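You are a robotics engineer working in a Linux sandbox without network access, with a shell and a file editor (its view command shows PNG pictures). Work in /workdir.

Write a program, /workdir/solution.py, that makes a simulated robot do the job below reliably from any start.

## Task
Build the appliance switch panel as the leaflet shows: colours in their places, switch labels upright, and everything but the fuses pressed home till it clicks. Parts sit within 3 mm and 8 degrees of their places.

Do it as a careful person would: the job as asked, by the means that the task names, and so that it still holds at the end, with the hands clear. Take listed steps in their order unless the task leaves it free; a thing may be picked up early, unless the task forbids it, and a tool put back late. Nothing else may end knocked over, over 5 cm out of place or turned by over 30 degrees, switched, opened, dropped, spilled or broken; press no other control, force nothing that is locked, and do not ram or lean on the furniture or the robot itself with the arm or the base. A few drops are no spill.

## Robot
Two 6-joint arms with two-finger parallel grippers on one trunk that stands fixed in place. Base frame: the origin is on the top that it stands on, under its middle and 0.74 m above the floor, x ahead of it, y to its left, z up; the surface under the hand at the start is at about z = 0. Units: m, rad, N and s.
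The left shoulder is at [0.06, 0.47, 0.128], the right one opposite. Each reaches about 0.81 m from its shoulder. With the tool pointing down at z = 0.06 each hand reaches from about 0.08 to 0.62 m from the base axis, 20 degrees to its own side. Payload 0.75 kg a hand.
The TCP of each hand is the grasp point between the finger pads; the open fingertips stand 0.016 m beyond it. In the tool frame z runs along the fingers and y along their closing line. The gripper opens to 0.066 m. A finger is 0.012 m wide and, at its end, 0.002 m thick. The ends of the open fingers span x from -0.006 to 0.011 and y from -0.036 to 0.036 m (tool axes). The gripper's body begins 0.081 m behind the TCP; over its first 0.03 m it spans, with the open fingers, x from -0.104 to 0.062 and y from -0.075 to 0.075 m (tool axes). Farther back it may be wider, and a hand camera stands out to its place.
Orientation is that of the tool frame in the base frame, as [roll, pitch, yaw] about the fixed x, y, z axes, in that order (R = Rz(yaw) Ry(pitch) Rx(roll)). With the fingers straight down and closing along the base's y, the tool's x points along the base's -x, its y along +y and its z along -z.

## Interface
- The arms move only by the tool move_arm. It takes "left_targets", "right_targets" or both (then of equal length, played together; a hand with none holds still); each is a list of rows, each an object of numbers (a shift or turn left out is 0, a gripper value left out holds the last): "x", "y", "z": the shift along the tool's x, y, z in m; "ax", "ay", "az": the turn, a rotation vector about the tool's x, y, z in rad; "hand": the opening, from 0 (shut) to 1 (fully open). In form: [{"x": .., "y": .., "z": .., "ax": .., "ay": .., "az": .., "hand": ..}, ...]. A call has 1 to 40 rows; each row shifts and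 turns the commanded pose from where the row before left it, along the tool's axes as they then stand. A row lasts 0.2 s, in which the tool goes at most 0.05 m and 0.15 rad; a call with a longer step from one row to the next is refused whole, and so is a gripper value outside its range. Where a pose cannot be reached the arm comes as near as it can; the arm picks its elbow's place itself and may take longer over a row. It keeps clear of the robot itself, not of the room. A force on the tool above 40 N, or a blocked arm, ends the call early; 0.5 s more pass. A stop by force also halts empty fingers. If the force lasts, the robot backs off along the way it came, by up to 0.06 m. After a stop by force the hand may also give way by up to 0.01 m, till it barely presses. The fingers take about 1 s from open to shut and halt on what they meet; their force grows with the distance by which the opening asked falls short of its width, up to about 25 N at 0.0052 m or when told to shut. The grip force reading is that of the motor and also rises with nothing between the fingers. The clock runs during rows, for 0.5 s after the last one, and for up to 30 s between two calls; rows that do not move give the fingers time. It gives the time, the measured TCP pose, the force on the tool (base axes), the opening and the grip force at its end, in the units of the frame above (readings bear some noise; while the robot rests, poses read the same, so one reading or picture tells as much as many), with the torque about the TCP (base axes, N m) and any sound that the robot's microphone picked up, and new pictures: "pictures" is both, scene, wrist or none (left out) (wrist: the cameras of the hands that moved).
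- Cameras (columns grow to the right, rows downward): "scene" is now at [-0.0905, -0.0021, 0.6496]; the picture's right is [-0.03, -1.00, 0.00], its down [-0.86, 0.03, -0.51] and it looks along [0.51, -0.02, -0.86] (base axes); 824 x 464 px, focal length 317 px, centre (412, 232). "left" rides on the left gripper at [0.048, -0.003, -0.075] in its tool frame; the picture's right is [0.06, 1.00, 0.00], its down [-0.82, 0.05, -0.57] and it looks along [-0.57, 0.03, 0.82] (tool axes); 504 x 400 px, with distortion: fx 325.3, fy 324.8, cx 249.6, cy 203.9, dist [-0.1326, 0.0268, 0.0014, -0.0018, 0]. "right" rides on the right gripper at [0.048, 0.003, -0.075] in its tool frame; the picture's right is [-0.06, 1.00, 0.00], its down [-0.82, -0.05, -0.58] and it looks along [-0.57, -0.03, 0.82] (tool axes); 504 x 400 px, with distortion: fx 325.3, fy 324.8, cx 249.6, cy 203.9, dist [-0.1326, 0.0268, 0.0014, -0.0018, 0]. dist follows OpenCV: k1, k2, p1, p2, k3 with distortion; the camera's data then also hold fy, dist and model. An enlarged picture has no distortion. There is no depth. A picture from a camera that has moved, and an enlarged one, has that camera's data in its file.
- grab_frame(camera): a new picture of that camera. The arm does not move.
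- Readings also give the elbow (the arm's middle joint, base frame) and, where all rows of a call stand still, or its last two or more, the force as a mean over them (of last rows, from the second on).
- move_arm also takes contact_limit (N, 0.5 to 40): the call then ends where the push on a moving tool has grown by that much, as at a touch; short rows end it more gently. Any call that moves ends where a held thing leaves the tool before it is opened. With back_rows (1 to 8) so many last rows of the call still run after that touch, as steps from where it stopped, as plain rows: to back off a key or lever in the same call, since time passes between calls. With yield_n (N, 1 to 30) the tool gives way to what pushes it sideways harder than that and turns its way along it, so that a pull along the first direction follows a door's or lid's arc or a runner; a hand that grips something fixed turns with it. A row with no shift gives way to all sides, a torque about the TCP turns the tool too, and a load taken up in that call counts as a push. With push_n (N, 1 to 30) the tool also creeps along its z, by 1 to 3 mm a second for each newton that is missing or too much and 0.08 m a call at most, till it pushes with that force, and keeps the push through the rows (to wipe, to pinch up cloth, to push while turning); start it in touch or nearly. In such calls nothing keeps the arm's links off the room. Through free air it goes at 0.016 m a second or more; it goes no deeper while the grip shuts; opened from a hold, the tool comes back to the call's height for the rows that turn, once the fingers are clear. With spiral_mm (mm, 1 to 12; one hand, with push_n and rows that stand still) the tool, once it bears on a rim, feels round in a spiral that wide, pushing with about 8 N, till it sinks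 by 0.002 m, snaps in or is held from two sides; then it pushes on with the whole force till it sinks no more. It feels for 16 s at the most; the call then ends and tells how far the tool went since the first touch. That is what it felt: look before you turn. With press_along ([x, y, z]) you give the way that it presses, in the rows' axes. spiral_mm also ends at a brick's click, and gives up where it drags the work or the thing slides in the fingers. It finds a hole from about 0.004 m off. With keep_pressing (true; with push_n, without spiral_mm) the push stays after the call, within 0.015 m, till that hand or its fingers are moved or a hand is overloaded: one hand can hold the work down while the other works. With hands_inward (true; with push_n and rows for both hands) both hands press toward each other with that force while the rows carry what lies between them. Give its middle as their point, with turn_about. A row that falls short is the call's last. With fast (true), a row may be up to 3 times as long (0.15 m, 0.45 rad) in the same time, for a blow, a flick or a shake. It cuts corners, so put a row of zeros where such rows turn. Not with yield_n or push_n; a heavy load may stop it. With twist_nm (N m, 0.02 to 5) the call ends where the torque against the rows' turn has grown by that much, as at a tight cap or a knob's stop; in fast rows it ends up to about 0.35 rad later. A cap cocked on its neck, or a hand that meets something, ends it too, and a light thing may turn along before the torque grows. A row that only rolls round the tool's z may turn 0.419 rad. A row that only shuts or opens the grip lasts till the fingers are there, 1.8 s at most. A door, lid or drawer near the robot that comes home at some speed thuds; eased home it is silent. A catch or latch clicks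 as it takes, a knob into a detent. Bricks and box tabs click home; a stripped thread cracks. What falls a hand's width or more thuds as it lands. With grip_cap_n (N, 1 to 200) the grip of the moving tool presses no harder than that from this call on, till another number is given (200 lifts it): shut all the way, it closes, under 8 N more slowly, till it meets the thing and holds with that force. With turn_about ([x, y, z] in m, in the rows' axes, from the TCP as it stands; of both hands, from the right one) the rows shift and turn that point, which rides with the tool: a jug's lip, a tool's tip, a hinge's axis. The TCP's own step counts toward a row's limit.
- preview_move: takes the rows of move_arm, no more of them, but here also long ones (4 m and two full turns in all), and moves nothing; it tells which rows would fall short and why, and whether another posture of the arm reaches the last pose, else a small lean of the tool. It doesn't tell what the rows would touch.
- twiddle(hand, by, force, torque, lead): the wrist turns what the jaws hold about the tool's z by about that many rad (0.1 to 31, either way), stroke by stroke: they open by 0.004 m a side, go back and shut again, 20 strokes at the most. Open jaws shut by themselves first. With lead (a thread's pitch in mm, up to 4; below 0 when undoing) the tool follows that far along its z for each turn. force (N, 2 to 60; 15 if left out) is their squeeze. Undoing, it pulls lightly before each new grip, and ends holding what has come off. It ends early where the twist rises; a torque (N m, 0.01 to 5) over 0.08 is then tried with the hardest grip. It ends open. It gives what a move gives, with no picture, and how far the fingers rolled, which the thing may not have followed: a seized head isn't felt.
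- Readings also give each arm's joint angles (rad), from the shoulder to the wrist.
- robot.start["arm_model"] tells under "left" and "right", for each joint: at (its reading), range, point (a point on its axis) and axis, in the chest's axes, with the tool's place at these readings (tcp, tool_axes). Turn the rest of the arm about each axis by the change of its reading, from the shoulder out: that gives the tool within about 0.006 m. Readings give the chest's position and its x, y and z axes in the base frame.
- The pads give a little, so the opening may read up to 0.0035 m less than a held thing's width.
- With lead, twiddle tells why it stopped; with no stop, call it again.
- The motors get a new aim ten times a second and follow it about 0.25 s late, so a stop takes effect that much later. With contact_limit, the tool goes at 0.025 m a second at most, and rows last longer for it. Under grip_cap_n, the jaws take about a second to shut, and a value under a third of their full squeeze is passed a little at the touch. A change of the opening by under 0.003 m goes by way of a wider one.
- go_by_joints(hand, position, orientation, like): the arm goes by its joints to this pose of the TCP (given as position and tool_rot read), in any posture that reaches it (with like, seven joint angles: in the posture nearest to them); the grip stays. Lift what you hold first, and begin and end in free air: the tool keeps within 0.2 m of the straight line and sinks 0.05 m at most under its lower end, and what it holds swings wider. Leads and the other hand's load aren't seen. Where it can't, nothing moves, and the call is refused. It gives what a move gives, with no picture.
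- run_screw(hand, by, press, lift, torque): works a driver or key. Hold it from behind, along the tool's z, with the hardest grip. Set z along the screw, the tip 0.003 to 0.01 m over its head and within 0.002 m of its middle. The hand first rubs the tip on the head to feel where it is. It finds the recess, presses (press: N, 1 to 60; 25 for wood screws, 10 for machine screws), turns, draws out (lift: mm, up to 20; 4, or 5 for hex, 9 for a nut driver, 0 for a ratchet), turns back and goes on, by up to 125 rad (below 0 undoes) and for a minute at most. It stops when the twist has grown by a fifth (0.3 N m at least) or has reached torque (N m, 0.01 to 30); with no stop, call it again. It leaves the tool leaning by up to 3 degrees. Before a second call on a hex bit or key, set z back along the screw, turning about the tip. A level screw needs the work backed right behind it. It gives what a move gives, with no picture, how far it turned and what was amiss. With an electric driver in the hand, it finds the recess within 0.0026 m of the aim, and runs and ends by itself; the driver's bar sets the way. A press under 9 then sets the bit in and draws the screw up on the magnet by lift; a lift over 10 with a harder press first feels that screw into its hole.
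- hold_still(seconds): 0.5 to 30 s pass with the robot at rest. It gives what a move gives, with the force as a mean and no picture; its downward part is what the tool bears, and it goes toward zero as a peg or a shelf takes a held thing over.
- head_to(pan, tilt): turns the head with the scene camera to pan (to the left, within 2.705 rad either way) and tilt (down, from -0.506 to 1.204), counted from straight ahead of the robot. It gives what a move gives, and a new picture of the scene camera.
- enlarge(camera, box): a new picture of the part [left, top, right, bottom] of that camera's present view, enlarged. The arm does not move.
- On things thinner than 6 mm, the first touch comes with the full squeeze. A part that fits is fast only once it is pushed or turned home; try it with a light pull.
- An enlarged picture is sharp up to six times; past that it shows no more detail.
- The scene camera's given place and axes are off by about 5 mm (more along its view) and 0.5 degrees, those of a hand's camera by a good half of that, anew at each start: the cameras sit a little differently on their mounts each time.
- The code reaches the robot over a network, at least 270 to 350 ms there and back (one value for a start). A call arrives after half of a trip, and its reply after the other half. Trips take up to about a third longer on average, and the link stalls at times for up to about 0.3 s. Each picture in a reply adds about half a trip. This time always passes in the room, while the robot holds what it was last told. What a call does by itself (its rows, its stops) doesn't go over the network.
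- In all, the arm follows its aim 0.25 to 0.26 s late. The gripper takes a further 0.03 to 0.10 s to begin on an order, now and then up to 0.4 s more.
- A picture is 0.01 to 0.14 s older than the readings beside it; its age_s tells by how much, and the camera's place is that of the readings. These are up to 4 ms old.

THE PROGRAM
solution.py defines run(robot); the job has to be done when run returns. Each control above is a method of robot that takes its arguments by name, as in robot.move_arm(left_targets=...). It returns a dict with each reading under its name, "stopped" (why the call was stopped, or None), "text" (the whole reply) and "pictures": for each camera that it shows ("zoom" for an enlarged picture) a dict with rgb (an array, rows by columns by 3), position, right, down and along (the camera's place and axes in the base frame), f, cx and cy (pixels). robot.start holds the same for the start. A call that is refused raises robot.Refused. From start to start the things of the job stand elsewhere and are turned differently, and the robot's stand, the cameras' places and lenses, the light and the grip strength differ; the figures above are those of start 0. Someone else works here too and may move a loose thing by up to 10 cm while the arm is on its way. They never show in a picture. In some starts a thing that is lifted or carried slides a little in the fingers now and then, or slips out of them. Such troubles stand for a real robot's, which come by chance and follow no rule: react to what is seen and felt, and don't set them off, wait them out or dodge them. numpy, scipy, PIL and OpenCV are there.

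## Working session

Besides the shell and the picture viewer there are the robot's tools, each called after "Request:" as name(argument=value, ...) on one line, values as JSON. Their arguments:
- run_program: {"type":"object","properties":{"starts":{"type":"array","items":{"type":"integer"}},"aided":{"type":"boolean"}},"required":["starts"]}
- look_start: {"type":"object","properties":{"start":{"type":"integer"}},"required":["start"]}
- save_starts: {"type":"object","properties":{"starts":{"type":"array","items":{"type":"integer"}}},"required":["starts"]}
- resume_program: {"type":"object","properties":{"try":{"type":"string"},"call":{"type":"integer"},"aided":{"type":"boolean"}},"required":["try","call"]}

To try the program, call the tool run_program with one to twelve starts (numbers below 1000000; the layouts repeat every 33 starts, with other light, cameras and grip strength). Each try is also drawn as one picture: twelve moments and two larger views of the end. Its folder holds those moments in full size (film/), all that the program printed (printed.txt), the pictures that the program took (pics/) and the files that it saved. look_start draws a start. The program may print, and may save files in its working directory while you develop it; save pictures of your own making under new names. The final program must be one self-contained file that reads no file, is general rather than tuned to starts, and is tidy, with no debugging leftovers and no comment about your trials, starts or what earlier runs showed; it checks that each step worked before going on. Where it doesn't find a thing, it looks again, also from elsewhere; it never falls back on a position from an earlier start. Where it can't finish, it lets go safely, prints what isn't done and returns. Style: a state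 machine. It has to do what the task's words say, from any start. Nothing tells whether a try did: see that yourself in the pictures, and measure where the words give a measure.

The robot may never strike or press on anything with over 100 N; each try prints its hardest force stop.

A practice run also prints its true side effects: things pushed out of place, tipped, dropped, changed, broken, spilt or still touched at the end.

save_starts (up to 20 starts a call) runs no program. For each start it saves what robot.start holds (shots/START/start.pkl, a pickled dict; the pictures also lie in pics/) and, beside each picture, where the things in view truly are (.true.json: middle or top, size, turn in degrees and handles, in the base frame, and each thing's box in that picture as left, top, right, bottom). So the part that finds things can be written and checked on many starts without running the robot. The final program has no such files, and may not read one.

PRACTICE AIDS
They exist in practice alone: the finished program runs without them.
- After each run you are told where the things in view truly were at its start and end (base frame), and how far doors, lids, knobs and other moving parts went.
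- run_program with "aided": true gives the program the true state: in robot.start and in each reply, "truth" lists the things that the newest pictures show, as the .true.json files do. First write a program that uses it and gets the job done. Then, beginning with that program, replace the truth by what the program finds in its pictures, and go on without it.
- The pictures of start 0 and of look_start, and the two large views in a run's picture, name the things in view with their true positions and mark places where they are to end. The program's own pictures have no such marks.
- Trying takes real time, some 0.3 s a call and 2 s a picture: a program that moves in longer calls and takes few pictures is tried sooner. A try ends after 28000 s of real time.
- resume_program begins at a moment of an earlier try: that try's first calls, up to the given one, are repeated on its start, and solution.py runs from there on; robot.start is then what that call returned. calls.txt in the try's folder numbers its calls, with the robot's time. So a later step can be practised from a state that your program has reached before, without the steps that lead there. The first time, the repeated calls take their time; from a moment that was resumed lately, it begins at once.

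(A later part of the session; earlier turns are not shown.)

```bash
cd /workdir && cat src/h_station.py src/i_plan.py
```

```text
# ---------------------------------------------------------------- looking and moving about

CLEAR = 0.155
ARM_NOISE = np.linalg.inv(belief(0.6 * MM, 0.15 * DEG))
LENS_NOISE = np.linalg.inv(belief(0.2 * MM, 0.15 * DEG))
JOINT_LOW = np.array([-2.9, -1.6, 0.56, -1.3, 0.25, -2.85])
JOINT_HIGH = np.array([2.9, 1.15, 2.9, 1.3, 2.05, 2.85])


def joints_for(arm, tool):
    """The joints for a tool frame, if they keep well within their ranges."""
    joints = solve_joints(arm.shoulder, tool)
    return joints if joints is not None and ((joints > JOINT_LOW) & (joints < JOINT_HIGH)).all() else None


def viewpoint(arm, target, yaw, tilt, distance, angle=25 * DEG):
    """The tool frame that shows the target from that far, at this angle off the fingers' direction."""
    rot = tool_rot(yaw, tilt)
    return pose(target - rot @ (arm.mount[:3, 3] + distance * np.array([-math.sin(angle), 0, math.cos(angle)])), rot)


def raised(arm, tool, height):
    """The tool frame lifted to this height, and drawn toward the shoulder where the arm is too short for that."""
    out = shifted(tool, EZ * max(height - tool[2, 3], 0))
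    inward = unit((arm.shoulder - tool[:3, 3]) * (1, 1, 0))
    while norm(out[:3, 3] - HAND * out[:3, 2] - arm.shoulder) > 0.597:
        out = shifted(out, 3 * MM * inward)
    return out


def pixel_reach(view, frame, trust):
    """How far in the picture a frame this well known may lie from where it is expected."""
    spread = np.linalg.inv(trust)[:3, :3]
    side = view.frame[:3, :2]
    return 3 * math.sqrt(np.trace(side.T @ spread @ side) / 2) * view.focal[0] / norm(frame[:3, 3] - view.eye)


def clearance(points, things, limit=30 * MM):
    """How far each point, in an array of any shape, lies from the table and the things."""
    flat = points.reshape(-1, 3)
    out = np.minimum(flat[:, 2] + 5 * MM, limit)
    for shape, frame in things:
        radius = np.linalg.norm(np.vstack(shape.corners), axis=1).max() + limit
        near = np.flatnonzero((np.abs(flat[:, 0] - frame[0, 3]) < radius) & (np.abs(flat[:, 1] - frame[1, 3]) < radius))
        out[near] = np.minimum(out[near], shape.distance(carry(inverse(frame), flat[near]), limit))
    return out.reshape(points.shape[:-1])


def hand_room(tools, opening, things, lifts=(0,)):
    """For each tool frame, lifted by each of the lifts, the least clearance of the fingers and of the body."""
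    tools = np.array(tools).reshape(-1, 4, 4)
    rooms = []
    for points in hand_points(opening):
        placed = points @ tools[:, :3, :3].transpose(0, 2, 1) + tools[:, None, :3, 3]
        rooms.append(np.min([clearance(placed + EZ * lift, things).min(1) for lift in lifts], axis=0))
    return rooms


def spot_shape(view, shape, starts, height):
    """Looks for a fixed thing that stands level at this height, near any of the starts."""
    tried = sorted((slide(view, shape, start, (), 24) for start in starts), key=lambda t: -t[0])
    fits = []
    for _, frame in tried[:6]:
        x, y, z = view.on_level(view.project(frame[:3, 3]), height)[0]
        fits.append(search([view], shape, flat_pose(x, y, z, heading(frame)), belief((0.02, 0.02, 0.003), (0.004, 0.01, 0.1)),
                           8, rolls=np.arange(-3, 4, 3) * DEG, keep=1))
    return max(fits, key=lambda fit: fit.share)


class Station:
    """Both arms, the cameras, the panel as far as it is built and what lies round it."""

    def __init__(self, robot):
        self.link = Link(robot)
        self.calibration = Calibration()
        self.arms = [Arm(self.link, self.calibration, side) for side in SIDES]
        self.panel = housing_shape()
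        self.fixtures, self.parts, self.clutter = {}, [], []
        self.overview = None

    def housing(self):
        return self.calibration.housing()

    def fixed_things(self):
        return [(self.panel, self.housing()), *MAST, *self.arms[0].foot(), *self.arms[1].foot()]

    def obstacles(self, without=None):
        return (self.fixed_things() + list(self.fixtures.values()) + self.clutter
                + [(part.kind.shape, part.frame) for part in self.parts if part is not without])

    # moving

    def route(self, arm, goal, pace=0.04):
        """Up, across and down to the goal."""
        start = arm.tool()
        rises = [raised(arm, frame, min(frame[2, 3] + 0.05, CLEAR)) for frame in (start, goal)]
        stops = [start, raised(arm, start, CLEAR), raised(arm, goal, CLEAR), goal]
        for k, rise, end in ((3, rises[1], stops[2]), (1, rises[0], stops[1])):
            if norm((end - rise)[:2, 3]) > 5 * MM:
                stops.insert(k, rise)
        frames = []
        for start, end in zip(stops, stops[1:]):
            if norm(gap(start, end)) > 1 * MM:
                frames += arm.glide(start, end, pace, around=min(start[2, 3], end[2, 3]) > CLEAR - 1 * MM)
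        return frames or [goal]

    def travel(self, arm, goal, pace=0.04, **options):
        for other in self.arms:
            if other is not arm:
                self.park(other)
        arm.rebase()
        return arm.follow(self.route(arm, goal, pace), **options)

    def park(self, arm):
        yaw = math.copysign(35 * DEG, arm.shoulder[1])
        spot = pose(arm.shoulder + np.array([0.27 * math.cos(yaw), 0.27 * math.sin(yaw), 0.09]), tool_rot(yaw))
        for _ in range(3):
            arm.rebase()
            if norm(gap(arm.tool(), spot)[:3]) > 0.04:
                arm.follow(self.route(arm, spot, 0.05))

    # calibrating

    def scene_view(self, picture):
        return View(picture, self.calibration.scene(camera_frame(picture)))

    def zoom(self, box):
        return self.link.call("enlarge", camera="scene", box=[float(edge) for edge in box])["pictures"]["zoom"]

    def find_housing(self, tilt):
        """Finds the housing with the scene camera, and learns from it how that camera sits."""
        cal = self.calibration
        self.overview = self.link.call("head_to", pan=0.0, tilt=tilt)["pictures"]["scene"]
        view = self.scene_view(self.overview)
        starts = [flat_pose(x, y, DECK * MM, yaw * DEG) for x in (0.2, 0.28, 0.36, 0.44)
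                  for y in np.arange(-0.24, 0.25, 0.08) for yaw in (-5, 0, 5)]
        rough = spot_shape(view, self.panel, starts, DECK * MM)
        if rough.share < 0.5:
            return False
        cal.state[36:38] = rough.frame[:2, 3]
        middle = view.project(rough.frame[:3, 3])[0]
        picture = self.zoom(np.r_[middle - view.size / 7, middle + view.size / 7])
        view, given = self.scene_view(picture), camera_frame(picture)
        frame, slopes, trust = cal.expect(
            lambda state: view.frame @ inverse(cal.scene(given, state)) @ cal.housing(state), LENS_NOISE)
        fit = search([view], self.panel, rough.frame, trust, 16)
        if fit.share > 0.6:
            cal.learn(frame, slopes, fit, LENS_NOISE)
        return fit.share > 0.6

    def find_fixtures(self):
        """Finds the leaflet and the fuse rack, which the hands must keep clear of."""
        view, (x, y, _) = self.scene_view(self.overview), self.housing()[:3, 3]
        for name, shape, xs, ys, yaws in (
                ("leaflet", leaflet_shape(), (0.15, 0.25, 0.35, 0.45), np.arange(-0.3, 0.31, 0.1), (-6, -3, 0, 3, 6)),
                ("fuse rack", fuse_rack_shape(), (0.02, 0.1, 0.18), (-0.3, -0.23), (0,))):
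            fit = spot_shape(view, shape, [flat_pose(x + a, y + b, 0, c * DEG) for a, b, c in product(xs, ys, yaws)], 0.0)
            if fit.share > 0.5:
                self.fixtures[name] = (shape, flat_pose(*fit.frame[:2, 3], 0, heading(fit.frame)))

    def see_fingers(self, arm, view):
        """Learns from the fingertips in a view how the camera sits on the hand."""
        cal = self.calibration
        frame, slopes, trust = cal.expect(lambda state: view.frame @ inverse(cal.mount(arm, state)), LENS_NOISE)
        reach, shape = pixel_reach(view, frame, trust), finger_shape(arm.opening())
        fit = search([view], shape, frame, trust, max(reach, 6), depths=np.arange(-14, 15, 2) * MM if reach > 12 else (0,))
        if fit.share > 0.6:
            cal.learn(frame, slopes, fit, LENS_NOISE)
        return fit.share > 0.6

    def see_panel(self, arm, view, hiding=()):
        """Finds the panel in a hand's view and learns from it; returns its frame as the arm now reckons, or None."""
        cal, joints = self.calibration, arm.joints()
        frame, slopes, trust = cal.expect(lambda state: view.frame @ inverse(
            cal.tool(arm, joints, state) @ cal.mount(arm, state)) @ cal.housing(state), ARM_NOISE)
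        reach = pixel_reach(view, frame, trust)
        blockers, wide = [(*thing, 1 * MM) for thing in (arm.jaws(), *hiding)], reach > 16
        fit = search([view], self.panel, frame, trust / 4, max(reach, 8), blockers, keep=3 if wide else 1,
                     rolls=np.arange(-4, 5, 2) * DEG if wide else (0,), depths=(-12 * MM, 0, 12 * MM) if wide else (0,))
        if fit.share < 0.55:
            return None
        seen = inverse(view.frame) @ fit.frame
        cal.learn(frame, slopes, fit, ARM_NOISE)
        view.frame = arm.tool() @ cal.mount(arm)
        return view.frame @ seen

    def calibrate(self, arm):
        """Shows the hand's camera its fingers and the housing; tells whether it saw enough of both."""
        sign = -math.copysign(1, arm.shoulder[1])
        bare = pose(arm.shoulder + (0.27, 0, 0.02), tool_rot(0, -10 * DEG))
        fingers = sum(self.see_fingers(arm, self.travel(arm, bare, hand=opening, still=4, picture=True))
                      for opening in (0.055, 0.036, 0.016))
        panels = 0
        for yaw, tilt, distance in ((60, 10, 0.24), (90, 25, 0.19), (135, 10, 0.2), (90, -5, 0.2), (20, 5, 0.2),
                                    (-20, -5, 0.2), (60, 30, 0.2), (90, 10, 0.17)):
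            goal = raised(arm, viewpoint(arm, self.housing()[:3, 3], sign * yaw * DEG, tilt * DEG, distance), 0.11)
            if hand_room(goal, OPEN, self.obstacles())[1][0] > 25 * MM:
                panels += self.see_panel(arm, self.travel(arm, goal, hand=OPEN, still=1, picture=True)) is not None
        return fingers >= 2 and panels >= 3

    # surveying

    def bench_view(self):
        """The bench as the scene camera shows it, put together from enlarged pieces."""
        plain = self.scene_view(self.overview)
        width, height = plain.size
        rows = plain.project([(BENCH[1, 0], 0, 0.04), (BENCH[0, 0] + 0.02, 0, 0)])[:, 1]
        tall = min(max(np.ptp(rows) / 2, height / 3 + 1), height / 2)
        wide, zoom = tall * width / height, height / tall
        top = np.clip(rows.mean() - tall, 0, height - 2 * tall)
        whole = dict(self.overview, f=self.overview["f"] * zoom, cx=self.overview["cx"] * zoom,
                     cy=(self.overview["cy"] - top) * zoom, rgb=np.zeros((2 * height, round(width * zoom), 3), np.uint8))
        for upper, left in product((top, top + tall), np.linspace(0, width - wide, 3)):
            piece = self.zoom((left, upper, left + wide, upper + tall))
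            scale = whole["f"] / piece["f"]
            place = [(scale, 0, whole["cx"] - 0.5 - scale * (piece["cx"] - 0.5)),
                     (0, scale, whole["cy"] - 0.5 - scale * (piece["cy"] - 0.5))]
            size = whole["rgb"].shape[1::-1]
            covered = cv2.warpAffine(np.ones((height, width), np.uint8), np.array(place), size, flags=cv2.INTER_NEAREST)
            pasted = cv2.warpAffine(np.ascontiguousarray(piece["rgb"]), np.array(place), size, borderMode=cv2.BORDER_REPLICATE)
            whole["rgb"][covered > 0] = pasted[covered > 0]
        return self.scene_view(whole)

    def finder(self, view, hiding):
        return Finder(view, list(self.fixtures.values()), self.fixed_things() + hiding)

    def survey(self, wanted):
        """Looks over the bench with both arms out of the way."""
        for arm in self.arms:
            self.park(arm)
        finder = self.finder(self.bench_view(), self.arms[0].limbs() + self.arms[1].limbs())
        self.parts = finder.find(self.parts, wanted)
        racked = [part.middle() for part in self.parts if part.kind in YOKES and part.middle()[2] > RACK_TOP * MM]
        if racked and "yoke rack" not in self.fixtures:
            self.fixtures["yoke rack"] = (yoke_rack_shape(), flat_pose(*np.mean(racked, axis=0)[:2]))
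            finder.free &= ~finder.view.outline([self.fixtures["yoke rack"]], 3)
        self.clutter = finder.clutter()

    def hand_survey(self, arm, view, spot, wanted):
        """Looks over the bench round a spot with a hand's camera."""
        finder = self.finder(view, [arm.jaws()])
        far = [part for part in self.parts if norm(part.middle() - spot) > 0.1]
        finder.free &= view.outline([(block_shape(220, 0, 45), pose(spot))])
        for part in far:
            finder.claim(part)
        near = [part for part in self.parts if part not in far]
        self.parts = far + finder.find(near, wanted - Counter((part.kind, part.colour) for part in far))
# ---------------------------------------------------------------- choosing arm and grip

TILTS = np.arange(-30, 41, 5) * DEG
RISE = 45 * MM
OVER_HOME = 4 * MM
RELAY_COST = 3.0
BENCH_BEND, PANEL_BEND = 0.62, 0.85


@dataclass(eq=False)
class Grip:
    """A way to hold a part: the tool's frame in the part's, the width there and what speaks against it."""

    tool: np.ndarray
    width: float
    cost: float


@dataclass(eq=False)
class Move:
    """One lift of a part from its frame to a goal, which is a step's slot or else a spot on the bench."""

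    arm: Arm
    part: Part
    grip: Grip
    frame: np.ndarray
    opening: float
    goal: np.ndarray
    step: Step
    cost: float


def grips(kind):
    """The grips from above; round parts are turned by their twins."""
    found = []
    for side, width in enumerate(kind.widths):
        yaws = () if width is None else (90, -90) if kind.period > math.pi else (90,)
        for yaw, tilt in product(yaws, TILTS):
            rot = tool_rot((yaw - 90 * side) * DEG, tilt)
            depth = (kind.hold - kind.floor - 5 * abs(math.sin(tilt))) / math.cos(tilt)
            tool = pose(EZ * kind.hold * MM - rot @ (TIP - EZ * depth * MM), rot)
            found.append(Grip(tool, width * MM, ((tilt / DEG - 5) / 24) ** 2))
    return found


def strain(arm, tool, bent):
    """What speaks against a tool frame for this arm: being folded up, or stretched out near the least elbow angle."""
    joints = joints_for(arm, tool)
    if joints is None or joints[2] < bent or joints_for(arm, shifted(tool, EZ * RISE)) is None:
        return math.inf
    return (max(0, bent + 0.4 - joints[2]) / 0.3) ** 2 + (max(0, joints[2] - 2.5) / 0.4) ** 2 + 0.05 * joints[5] ** 2


def pose_costs(arm, tools, openings, things, bent):
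    """For each tool frame its cost with the best of the openings, and that opening."""
    costs = np.array([strain(arm, tool, bent) for tool in tools])
    chosen, able = np.zeros(len(tools)), np.flatnonzero(np.isfinite(costs))
    if len(able):
        tightness = []
        for rank, opening in enumerate(openings):
            fingers, body = hand_room(np.array(tools)[able], opening, things, (0, RISE / 2))
            tight = 0.5 * rank + (np.maximum(0, 6 * MM - fingers) / (3 * MM)) ** 2 + ((30 * MM - body) / (15 * MM)) ** 2
            tightness.append(np.where((fingers > 1.5 * MM) & (body > 6 * MM), tight, math.inf))
        costs[able] += np.min(tightness, axis=0)
        chosen[able] = np.array(openings)[np.argmin(tightness, axis=0)]
    return costs, chosen


class Planner:
    """Finds the cheapest way for a part into its slot, if need be by way of a spot on the bench."""

    def __init__(self, station):
        self.station, self.refused = station, []
        self.grips = {}

    def options(self, kind, frame, things, rooms, bent, ways):
        """For each arm and grip at this frame of a part: the cost, the twin of the frame to use and the opening."""
        ways = ways or self.grips.setdefault(kind, grips(kind))
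        twins, table = np.array([frame @ twin for twin in kind.twins()]), {}
        for arm, width in product(self.station.arms, {grip.width for grip in ways}):
            alike = [grip for grip in ways if grip.width == width]
            tools = [twin @ grip.tool for grip in alike for twin in twins]
            costs, openings = pose_costs(arm, tools, [min(width + room, OPEN) for room in rooms], things, bent)
            for side, tool, penalty in self.refused:
                if side == arm.side:
                    costs += penalty * (np.abs(np.array(tools) - tool)[:, :3] < (0.3, 0.3, 0.3, 0.02)).all((1, 2))
            for grip, row, opening in zip(alike, costs.reshape(len(alike), -1), openings.reshape(len(alike), -1)):
                if np.isfinite(row.min()):
                    table[arm, grip] = (row.min(), twins[row.argmin()], opening[row.argmin()])
        return table

    def refuse(self, arm, tool, penalty=math.inf):
        """Speaks against tool frames like this one from now on."""
        self.refused.append((arm.side, tool, min(penalty, 1e3)))

    def bench_options(self, part, frame, ways=None):
        return self.options(part.kind, frame, self.station.obstacles(part), (15 * MM, 8 * MM), BENCH_BEND, ways)

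    def slot_options(self, step, things, room=4 * MM):
        frame = shifted(self.station.housing() @ step.slot, EZ * OVER_HOME)
        table = self.options(step.kind, frame, things, (room,), PANEL_BEND, None)
        return {key: value for key, value in table.items() if key[1].width == step.kind.widths[0] * MM}

    def revisit(self, step, built):
        """A move that only takes the hand back to a part in the panel, or None."""
        station = self.station
        rest = panel_shape([other for other in built if (other.x, other.y) != (step.x, step.y)])
        things = [(rest if shape is station.panel else shape, frame) for shape, frame in station.obstacles()]
        moves = [Move(arm, None, grip, goal, opening, goal, step, cost + grip.cost)
                 for (arm, grip), (cost, goal, opening) in self.slot_options(step, things, 8 * MM).items()]
        return min(moves, key=lambda move: move.cost, default=None)

    def spots(self, part):
        """Free frames for the part on the bench between the arms."""
        grid = np.array([(x, y, 4 * MM) for x in np.arange(0.1, 0.56, 0.015) for y in np.arange(-0.36, 0.37, 0.015)])
        things = self.station.obstacles(part)
        room = np.min([shape.distance(carry(inverse(frame), grid), 0.09) for shape, frame in things], axis=0)
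        far = np.max([np.linalg.norm((grid - arm.shoulder)[:, :2], axis=1) for arm in self.station.arms], axis=0)
        merit = np.where(room > min(part.kind.size[:2]) / 2 + 18 * MM, 2 * room - np.maximum(far, 0.55), -math.inf)
        outline = part.kind.corners[:, None] + np.linspace(0, 1, 9)[:, None] * (part.kind.corners * (0, -2, 0))[:, None]
        for _ in range(6):
            if np.isfinite(merit.max()):
                x, y, _ = best = grid[merit.argmax()]
                merit[np.linalg.norm(grid - best, axis=1) < 0.07] = -math.inf
                frames = [flat_pose(x, y, 0, yaw) for yaw in part.kind.turns(30 * DEG)]
                yield from (frame for frame in frames if all(
                    shape.distance(carry(inverse(place) @ frame, outline.reshape(-1, 3)), 0.02).min() > 12 * MM
                    for shape, place in things))

    def plan(self, part, step):
        """The first move of the cheapest way, or None."""
        def best(sources, targets, goal_step=None, extra=0.0):
            moves = [Move(arm, part, grip, *sources[arm, grip][1:], targets[arm, grip][1], goal_step,
                          grip.cost + sources[arm, grip][0] + targets[arm, grip][0] + extra)
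                     for arm, grip in sources if (arm, grip) in targets]
            return min(moves, key=lambda move: move.cost, default=None)

        here, there = self.bench_options(part, part.frame), self.slot_options(step, self.station.obstacles())
        chosen = best(here, there, step)
        if not here or not there:
            return None
        least = sum(min(cost + key[1].cost for key, (cost, _, _) in table.items()) for table in (here, there))
        for frame in self.spots(part):
            if chosen and chosen.cost < least + RELAY_COST + 0.7:
                break
            between = self.bench_options(part, frame)
            second = best(between, there)
            first = best(here, between, None, second.cost + RELAY_COST) if second else None
            if first and (chosen is None or first.cost < chosen.cost):
                chosen = first
        return chosen if chosen and chosen.cost < 1e3 else None

    def aside(self, move, held):
        """The best frame on the bench for setting down the part as it now sits in the hand, or None."""
        grip, options = Grip(inverse(held), move.grip.width, 0.0), []
        for frame in self.spots(move.part):
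            cost, twin, _ = self.bench_options(move.part, frame, [grip]).get((move.arm, grip), (math.inf, None, None))
            options.append((cost + 0.05 * len(options), twin))
        return min(options, key=lambda option: option[0], default=(0, None))[1]

    def lookout(self, spot):
        """An arm and a tool frame from which its camera sees a spot on the bench, or None."""
        station, ways = self.station, []
        around = carry(inverse(station.housing()), spot + np.array(list(product((-0.015, 0.02), (-0.04, 0.04), (0.005,)))))
        for arm, yaw, tilt in product(station.arms, np.arange(0, 360, 30) * DEG, (-25 * DEG, -10 * DEG, 10 * DEG, 30 * DEG)):
            tool = viewpoint(arm, spot, yaw, tilt, 0.26, 20 * DEG)
            joints = joints_for(arm, tool)
            if joints is not None and tool[2, 3] > 0.1:
                eye = carry(inverse(station.housing()), (tool @ arm.mount)[:3, 3])
                cost = 5 * station.panel.hides(eye, around, 0).mean() + abs(tilt) + abs(joints[2] - 1.7) + 0.2 * abs(joints[5])
                ways.append((cost, arm, tool))
        for _, arm, tool in sorted(ways, key=lambda way: way[0]):
            if min(room[0] for room in hand_room(tool, OPEN, station.obstacles())) > 20 * MM:
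                return arm, tool
        return None
```

```bash
cd /workdir && cat src/d_parts.py src/e_kinds.py src/f_finder.py
```

```text
# ---------------------------------------------------------------- the kit and its surroundings, in mm

SLOTS = (45, 15, -15, -45)
ROW = 37
DECK = 52
RACK_TOP = 14
RIM = ((0, 1), (1, 0))


def housing_shape():
    """The origin is the middle of the deck."""
    shape = Shape(3.0)
    shape.rect((0, 0, 0), (142, 176), RIM)
    shape.box((142, 176), -41, 0)
    shape.rect((0, 0, -41), (180, 220), RIM, weight=0.5)
    shape.box((180, 220), -DECK, -41)
    shape.box((22, 16), -36, -14, at=(0, -95))
    for x in (-ROW, ROW):
        shape.rect((x, 0, 0), (36, 120), bright=1)
    for y in SLOTS:
        shape.rect((0, y, 0), (9.2, 27.2), bright=-1, weight=2)
    shape.spacing = 1.5
    for x, y, width in ((ROW, 68, 8), (ROW, -68, 5.4), (9 - ROW, 68, 5.4), (9 - ROW, -68, 8)):
        shape.tier(width, 0, 11, None, 1.5, weight=0.3, at=(x, y))
    return shape


def yoke_shape(fused):
    shape = Shape(2.0)
    shape.tier((46, 150), 0, 8)
    for y in SLOTS:
        if fused:
            shape.ring((0, y, 8), 18.2)
        else:
            shape.rect((0, y, 8), (32.6, 20.6))
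        shape.rect((-21.1, y, 8), (3.6, 22))
    for y in (68, -68):
        shape.ring((0 if fused else 9, y, 8), 8.7 if (y > 0) == fused else 6.2)
    return shape


def cover_shape(fused):
    shape = Shape(2.0)
    shape.tier((52, 156), 0, 13)
    for y in SLOTS:
        if fused:
            shape.ring((0, y, 13), 22.6, bright=1)
        else:
            shape.rect((0, y, 13), (32.9, 23.1), bright=1)
    return shape


def barrel_shape():
    shape = Shape(1.0)
    shape.tier(18, 0, 22, 1.3, None)
    shape.tier(26, 22, 24, 0.4, 0.4)
    shape.tier(21, 24, 36, None, 0.8)
    shape.tier(16, 36, 41, None, 0.75)
    shape.ring((0, 0, 40.2), 10.8, ((-0.7, 0.7), (-0.7, 0.7)), bright=1)
    shape.ring((0, 0, 41), 12.4, ((0, 1), (-0.7, 0.7)))
    return shape


def switch_shape():
    """The white bar on the rocker lies toward +x."""
    shape = Shape(1.0)
    shape.tier((32.1, 20), 0, 22, 0.5, None)
    shape.tier((38, 25), 22, 24)
    shape.tier((32.2, 22.1), 24, 35, None, 0.6)
    rocker = pose((0, 0, 38.1), turn(-EY * 5.7 * DEG))
    shape.rect(rocker[:3, 3], (26.2, 17), RIM, rot=rocker[:3, :3])
    shape.rect(carry(rocker, EX * 9.6), (4, 15), bright=-1, weight=2, rot=rocker[:3, :3])
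    shape.solid(carry(rocker, list(product((-13.1, 13.1), (-8.5, 8.5), (0, -6)))))
    return shape


def fuse_shape():
    shape = Shape(0.8)
    shape.tier(10, 0, 7.3, 0.85, None, weight=0.5)
    shape.tier(10, 7.3, 31, None, None)
    shape.tier(10, 31, 38, None, 0.85)
    for z in (7.3, 31):
        shape.ring((0, 0, z), 10, ((1, 0), (1, 0)))
    return shape


def cap_shape():
    shape = Shape(1.0)
    shape.tier(22, 0, 20, 0.0, 1.0)
    return shape


def fuse_rack_shape():
    shape = Shape(2.0)
    shape.tier((28, 168), 0, 19)
    for y in (-63, -21, 21, 63):
        shape.ring((0, y, 19), 10.7, bright=1)
    return shape


def yoke_rack_shape():
    shape = Shape(2.0)
    shape.box((150, 104), 0, 5)
    for y in (-30, 30):
        shape.box((150, 12), 0, RACK_TOP - 0.5, at=(0, y))
    return shape


def leaflet_shape():
    """The origin is the middle of the leaflet's lower edge; it leans toward +x."""
    shape, slope = Shape(8.0), turn(-EY * 58 * DEG)
    shape.rect(slope @ EX * 153, (306, 425), bright=-1, rot=slope)
    shape.solid([(x, y, z) for x, z in ((0, 0), (162.2, 259.5), (170, 259.5), (170, 0)) for y in (-212.5, 212.5)])
    return shape


def block_shape(size, low, high):
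    shape = Shape(1e3)
    shape.tier(size, low, high, None, None)
    return shape


def finger_shape(opening):
    """The outline of the fingertips in the tool's frame; opening in m."""
    shape = Shape(0.8)
    for sign in (1, -1):
        front, back, outer, flank, heel = (np.array([x, sign * (opening / MM / 2 + y), z]) for x, y, z in (
            (8.67, -0.13, 16), (-1.22, -0.2, 16), (8.67, 1.5, 16), (13.09, 12.05, -7), (-12.83, 3.03, -16.2)))
        shape.line(front, back, EX, EX, bright=EZ, count=12)
        shape.line(front, outer, EX, EX, bright=EZ, count=3)
        shape.line(outer, flank, EX, EX, bright=EZ, count=24)
        shape.line(back, heel, EX, EX, bright=-EX, count=24)
    return shape


def jaw_shape(opening):
    """What the fingers and their carriages hide, in the tool's frame; opening in m."""
    shape, half = Shape(1.0), opening / MM / 2
    sections = (((8.7, -1.2), (-0.1, 1.5), 16), ((23.3, -28.6), (7.4, 36.4), -60))
    for sign in (1, -1):
        shape.solid([(x, sign * (half + y), z) for xs, ys, z in sections for x in xs for y in ys])
        shape.box((44, 80), -70, -37, at=(-1, sign * (half + 45)))
    return shape


def hand_points(opening):
    """Points on the outside of the hand in the tool's frame: those of the fingers, then those of the body."""
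    fingers = []
    for z in (16, 10, 3, -5, -14, -24, -36, -50, -64):
        back, front = np.interp(-z, (-16, 16, 50), (-4, -14, -26)), np.interp(-z, (-16, 16, 50), (10, 16, 24))
        outer = np.interp(-z, (-16, 7, 30), (2, 12.5, 20))
        fingers += [(x, sign * (opening / MM / 2 + y), z) for sign in (1, -1) for y in (0, outer)
                    for x in np.linspace(back, front, 4)]
    body = list(product((-25, 25), np.linspace(-75, 75, 7), (-81, -111)))
    body += product((38, 62), (-12, 12), (-66, -88))
    body += product((-104, -80, -55), (-24, 24), (-100, -150))
    body += product((-32, 32), (-36, 36), (-135, -170, -200, -235))
    return np.array(fingers) * MM, np.array(body) * MM
# ---------------------------------------------------------------- the parts and the order of work

@dataclass(eq=False)
class Kind:
    """A kind of part and how it is handled. Lengths in mm; heights from the part's underside."""

    name: str
    shape: Shape
    period: float   # the turn about its axis after which it looks the same; 0 if it is round
    home: float     # the height of its underside over the deck when it is home
    way_in: tuple   # how far above home it first meets the panel, enters its fit and is let go
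    hold: float     # the height at which the fingers take it
    floor: float    # the lowest that the fingertips may come beside it
    widths: tuple   # its widths there along x and y
    ledges: tuple   # the height at which it is pressed home and the opening for that; then the same under a cover

    def __post_init__(self):
        self.entry, self.mouth, self.loose = np.array(self.way_in) * MM
        self.corners = np.vstack(self.shape.corners)
        self.size = np.ptp(self.corners, axis=0)
        self.centre = EZ * self.size[2] / 2
        self.long = self.size[1] > 0.1

    def turns(self, step):
        """The yaws at which it looks different."""
        return np.arange(0, self.period - 1e-6, step) if self.period else np.zeros(1)

    def twins(self):
        """Turns about its axis that change nothing."""
        return [flat_pose(0, 0, 0, yaw) for yaw in np.arange(0, 2 * math.pi - 1e-6, self.period or 15 * DEG)]


YOKES = [Kind(name + " yoke", yoke_shape(name == "fuse"), 2 * math.pi, 0, (11, 11, 6), 4.5, 0, (46, None), ((8, 38),))
         for name in ("switch", "fuse")]
COVERS = [Kind(name + " cover", cover_shape(name == "fuse"), math.pi, 0.5, (17, 10.5, 6), 8, 3, (52, None), ((13, 43),))
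          for name in ("switch", "fuse")]
SWITCH = Kind("switch", switch_shape(), 2 * math.pi, -14, (22, 22, 14), 32, 26.5, (32.2, 22.1), ((24, 33.8), (35, 28.4)))
BARREL = Kind("barrel", barrel_shape(), 0, -14, (22, 22, 15), 32, 26.5, (21, None), ((24, 22.6), (36, 17.2)))
FUSE = Kind("fuse", fuse_shape(), 0, 1, (26, 26, 18), 31, 25, (10, None), ((38, 3),))
CAP = Kind("cap", cap_shape(), 0, 22, (19, 5, 3.3), 13, 7, (22, None), ((20, 1),))

CIRCUITS = ("orange", "blue", "green", "yellow")
RATINGS = ("brown", "black", "brown", "red")


@dataclass(eq=False)
class Step:
    """One part of the panel: its kind, its colour and its place on the deck in mm."""

    kind: Kind
    colour: str
    x: float
    y: float = 0.0

    def __post_init__(self):
        self.slot = pose(np.array([self.x, self.y, self.kind.home]) * MM)

    def __str__(self):
        place = "" if self.kind.long else " for place %d" % (SLOTS.index(self.y) + 1)
        return "%s %s%s" % (self.colour, self.kind.name, place)


def leaflet_stages():
    """The leaflet's stages in their order; within a stage the order is free."""
    def row(kind, colours, x):
        return [Step(kind, colour, x, y) for colour, y in zip(colours, SLOTS)]

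    def pair(kinds, colour):
        return [Step(kind, colour, x) for kind, x in zip(kinds, (-ROW, ROW))]

    return [pair(YOKES, "grey"), row(SWITCH, CIRCUITS, -ROW), row(BARREL, CIRCUITS, ROW), pair(COVERS, "white"),
            row(FUSE, RATINGS, ROW), row(CAP, ["black"] * 4, ROW)]


def panel_shape(steps):
    """The housing with these steps' parts in their places."""
    shape = housing_shape()
    for step in steps:
        shape.join(step.kind.shape, step.slot)
    return shape


@dataclass(eq=False)
class Part:
    """A loose part where it was last seen."""

    kind: Kind
    colour: str
    frame: np.ndarray
    score: float = 0.0

    def middle(self):
        return carry(self.frame, self.kind.centre)
# ---------------------------------------------------------------- finding loose parts in a picture

TINTS = {"table": (0, 0), "plain": (-0.19, 0.28), "blue": (-0.61, 0.73), "green": (-0.85, -0.27),
         "yellow": (0.0, -1.0), "orange": (0.58, -0.58), "red": (0.9, 0.07), "brown": (0.19, -0.1)}
TINT = {name: index for index, name in enumerate(TINTS)}
BENCH = np.array([(-0.03, -0.70), (0.76, 0.58)])
GOOD = 0.6


def on_bench(points):
    return ((points[..., :2] > BENCH[0]) & (points[..., :2] < BENCH[1])).all(-1)


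def rest_poses(kind, fallen):
    """The ways in which a part may lie with its middle over the origin."""
    if fallen:
        return []
    return [np.eye(4)] + ([pose(EZ * RACK_TOP * MM)] if kind in YOKES else [])


class Finder:
    """Finds parts in one view by their colour against the table's, and by their edges."""

    def __init__(self, view, fixtures, hiding=()):
        self.view, self.blockers = view, [(shape, frame, 1 * MM) for shape, frame in hiding]
        width, height = view.size
        grid = np.mgrid[0:height + 8:8, 0:width + 8:8][::-1].transpose(1, 2, 0)
        bench = on_bench(view.on_level(grid.reshape(-1, 2), 0.0)).reshape(grid.shape[:2])
        self.hidden = view.outline(hiding, 2)
        self.free = bench.repeat(8, 0).repeat(8, 1)[:height, :width] & ~view.outline(fixtures, 3) & ~grown(self.hidden, 1)
        logs = np.log(view.soft + 6)
        sample = logs[::3, ::3][self.free[::3, ::3]] if self.free[::3, ::3].sum() > 300 else logs.reshape(-1, 3)
        self.light = logs[..., 1] - np.median(sample[:, 1])
        self.chroma = logs[..., ::2] - logs[..., 1:2] - np.median(sample[:, ::2] - sample[:, 1:2], axis=0)
        self.tint = np.argmin([((self.chroma - np.float32(tint)) ** 2).sum(2) for tint in TINTS.values()], axis=0)
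        self.tint[(self.tint == TINT["table"]) & (self.light < -1.1)] = TINT["plain"]
        self.tint[(self.tint == TINT["brown"]) & (self.light > -0.15)] = TINT["table"]

    def visible(self, part):
        """The share of a part that this view should show."""
        points = carry(part.frame, part.kind.corners)
        pixels = self.view.project(points)
        inside = self.view.inside(pixels) & ((points - self.view.eye) @ self.view.frame[:3, 2] > 0.02)
        u, v = pixels[inside].astype(int).T
        return (~self.hidden[v, u]).sum() / len(points)

    def fuse_colour(self, frame):
        axis = carry(frame, np.outer(np.linspace(10, 27, 18) * MM, EZ))
        sight = unit(self.view.eye - axis[0])
        facing = unit(sight - frame[:3, 2] * (sight @ frame[:3, 2]))
        side = np.cross(frame[:3, 2], facing)
        pixels = self.view.project(np.vstack([axis + (4.5 * facing + k * side) * MM for k in (-2, 0, 2)]))
        u, v = np.round(pixels[self.view.inside(pixels)]).astype(int).T
        u, v = u[~self.hidden[v, u]], v[~self.hidden[v, u]]
        if len(u) < 9 or norm(pixels[17] - pixels[0]) < 7:
            return None
        darker = self.light[v, u] <= np.percentile(self.light[v, u], 60)
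        red = np.median(self.chroma[v, u, 0][darker])
        return "red" if red > 0.45 else "brown" if red > 0.12 else "black" if red < 0.07 else None

    def judge(self, kind, colour, fit, view, window):
        """A part for this fit, scored by its edges and by how well its colour fills its outline."""
        inside = view.outline([(kind.shape, fit.frame)])
        seen = ~self.hidden[window]
        core, halo = grown(inside, -1) & seen, grown(inside, 4) & ~grown(inside, 2) & seen & self.free[window]
        if core.sum() < 12 or fit.count < 12:
            return Part(kind, colour, fit.frame)
        match, light = self.tint[window] == TINT.get(colour, TINT["plain"]), self.light[window]
        if kind is FUSE:
            match = (self.tint[window] == TINT["plain"]) & (light > -0.5)
        elif kind is CAP:
            match = match & (light < -0.2)
        elif kind.long:
            match = match & ((light > 0.15) == (kind in COVERS))
        wanted = 0.15 if kind is FUSE else 0.45 if kind.long else 0.7
        fill, spill = min(match[core].mean() / wanted, 1), match[halo].sum() / (halo.sum() + 10)
        colour = self.fuse_colour(fit.frame) if kind is FUSE else colour
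        return Part(kind, colour, fit.frame, fit.share * fill * (1 - 0.7 * spill))

    def fit(self, kind, colour, starts, reach, lift=1 * MM, tip=0.3 * DEG):
        """The best part near these frames; reach, lift and tip tell how far off they may be."""
        middle = carry(starts[0], kind.centre)
        scale = self.view.scale(middle)
        view, window = self.view.crop(self.view.project(middle)[0], (norm(kind.size) * 0.7 + reach) * scale + 12)
        tried = sorted(((*slide(view, kind.shape, start, self.blockers, max(reach * scale, 4)), start)
                        for start in starts), key=lambda t: -t[0])
        parts = []
        for _, slid, start in tried[:3]:
            middle = carry(start, kind.centre)
            frame = shifted(start, view.on_level(view.project(carry(slid, kind.centre)), middle[2])[0] - middle)
            fit = refine([view], kind.shape, frame, belief((0.02, 0.02, lift), (tip, tip, 10 * DEG)), None, self.blockers)
            parts.append(self.judge(kind, colour, fit, view, window))
        return max(parts, key=lambda part: part.score)

    def claim(self, part):
        self.free &= ~self.view.outline([(part.kind.shape, part.frame)], 3)

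    def blobs(self):
        """Patches that aren't table and aren't accounted for, the largest first: area, tint and pixels."""
        found = []
        for name in list(TINTS)[1:]:
            mask = grown(grown((self.tint == TINT[name]) & self.free, -1), 1)
            count, labels, stats, middles = cv2.connectedComponentsWithStats(mask.astype(np.uint8))
            for k in range(1, count):
                left, top, width, height, size = stats[k]
                area = size / self.view.scale(self.view.on_level(middles[k], 0.02)[0]) ** 2 / MM ** 2
                if area > 25:
                    rows, columns = np.nonzero(labels[top:top + height, left:left + width] == k)
                    found.append((area, name, np.column_stack([columns + left, rows + top])))
        return sorted(found, key=lambda blob: -blob[0])

    def clutter(self):
        """Blocks that stand for the larger blobs which no part explains."""
        blocks = []
        for area, tint, pixels in self.blobs():
            if area > 250 and tint != "brown":
                height = min(1.1 * math.sqrt(area), 70)
                middle, size, yaw = cv2.minAreaRect(np.float32(self.view.on_level(pixels, height / 2 * MM)[:, :2] / MM))
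                if min(size) > 9:
                    blocks.append((block_shape(size, 0, height), flat_pose(*np.array(middle) * MM, 0, yaw * DEG)))
        return blocks

    def explain(self, area, tint, pixels, wanted, fallen):
        """The best of the wanted parts for a blob."""
        if tint in CIRCUITS:
            options = [(SWITCH, tint), (BARREL, tint)] if area > 150 else []
        else:
            options = [(FUSE, None)] if area < 1200 else []
            options += [(CAP, "black")] if 100 < area < 3000 and tint == "plain" else []
            options += [(kind, "grey" if kind in YOKES else "white") for kind in YOKES + COVERS
                        if 1500 < area < 25000 and tint == "plain"]
        parts = []
        for kind, colour in options:
            if not any(count > 0 and k is kind and colour in (c, None) for (k, c), count in wanted.items()):
                continue
            for rest in rest_poses(kind, fallen):
                spots = self.view.on_level(pixels, carry(rest, kind.centre)[2])
                x, y, _ = spots.mean(0)
                reach = np.ptp(spots, axis=0).max() * 0.25 + (16 if kind is FUSE else 6) * MM
                yaws = kind.turns(5 * DEG if kind.long else 15 * DEG) if lean(rest) < 0.1 else np.arange(24) * 15 * DEG
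                parts.append(self.fit(kind, colour, [flat_pose(x, y, 0, yaw) @ rest for yaw in yaws], reach))
        return max(parts, key=lambda part: part.score, default=None)

    def find(self, known, wanted):
        """The known parts that are still there or out of view, and those of the wanted that are new."""
        parts = []
        for part in known:
            visible = self.visible(part)
            seen = self.fit(part.kind, part.colour, [part.frame], 8 * MM) if visible > 0.3 else None
            if seen and seen.score > GOOD - 0.1 and visible > 0.7:
                part.frame, part.colour = seen.frame, part.colour or seen.colour
            elif visible > 0.7:
                continue
            parts.append(part)
            self.claim(part)
        wanted = wanted - Counter((part.kind, part.colour) for part in parts)
        for fallen in (False, False, True):
            for area, tint, pixels in self.blobs():
                if self.free[pixels[:, 1], pixels[:, 0]].mean() > 0.9:
                    part = self.explain(area, tint, pixels, wanted, fallen)
                    if part and part.score > GOOD and all(norm(part.middle() - p.middle()) > 9 * MM for p in parts):
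                        parts.append(part)
                        wanted[part.kind, part.colour] -= 1
                        self.claim(part)
        return parts
```

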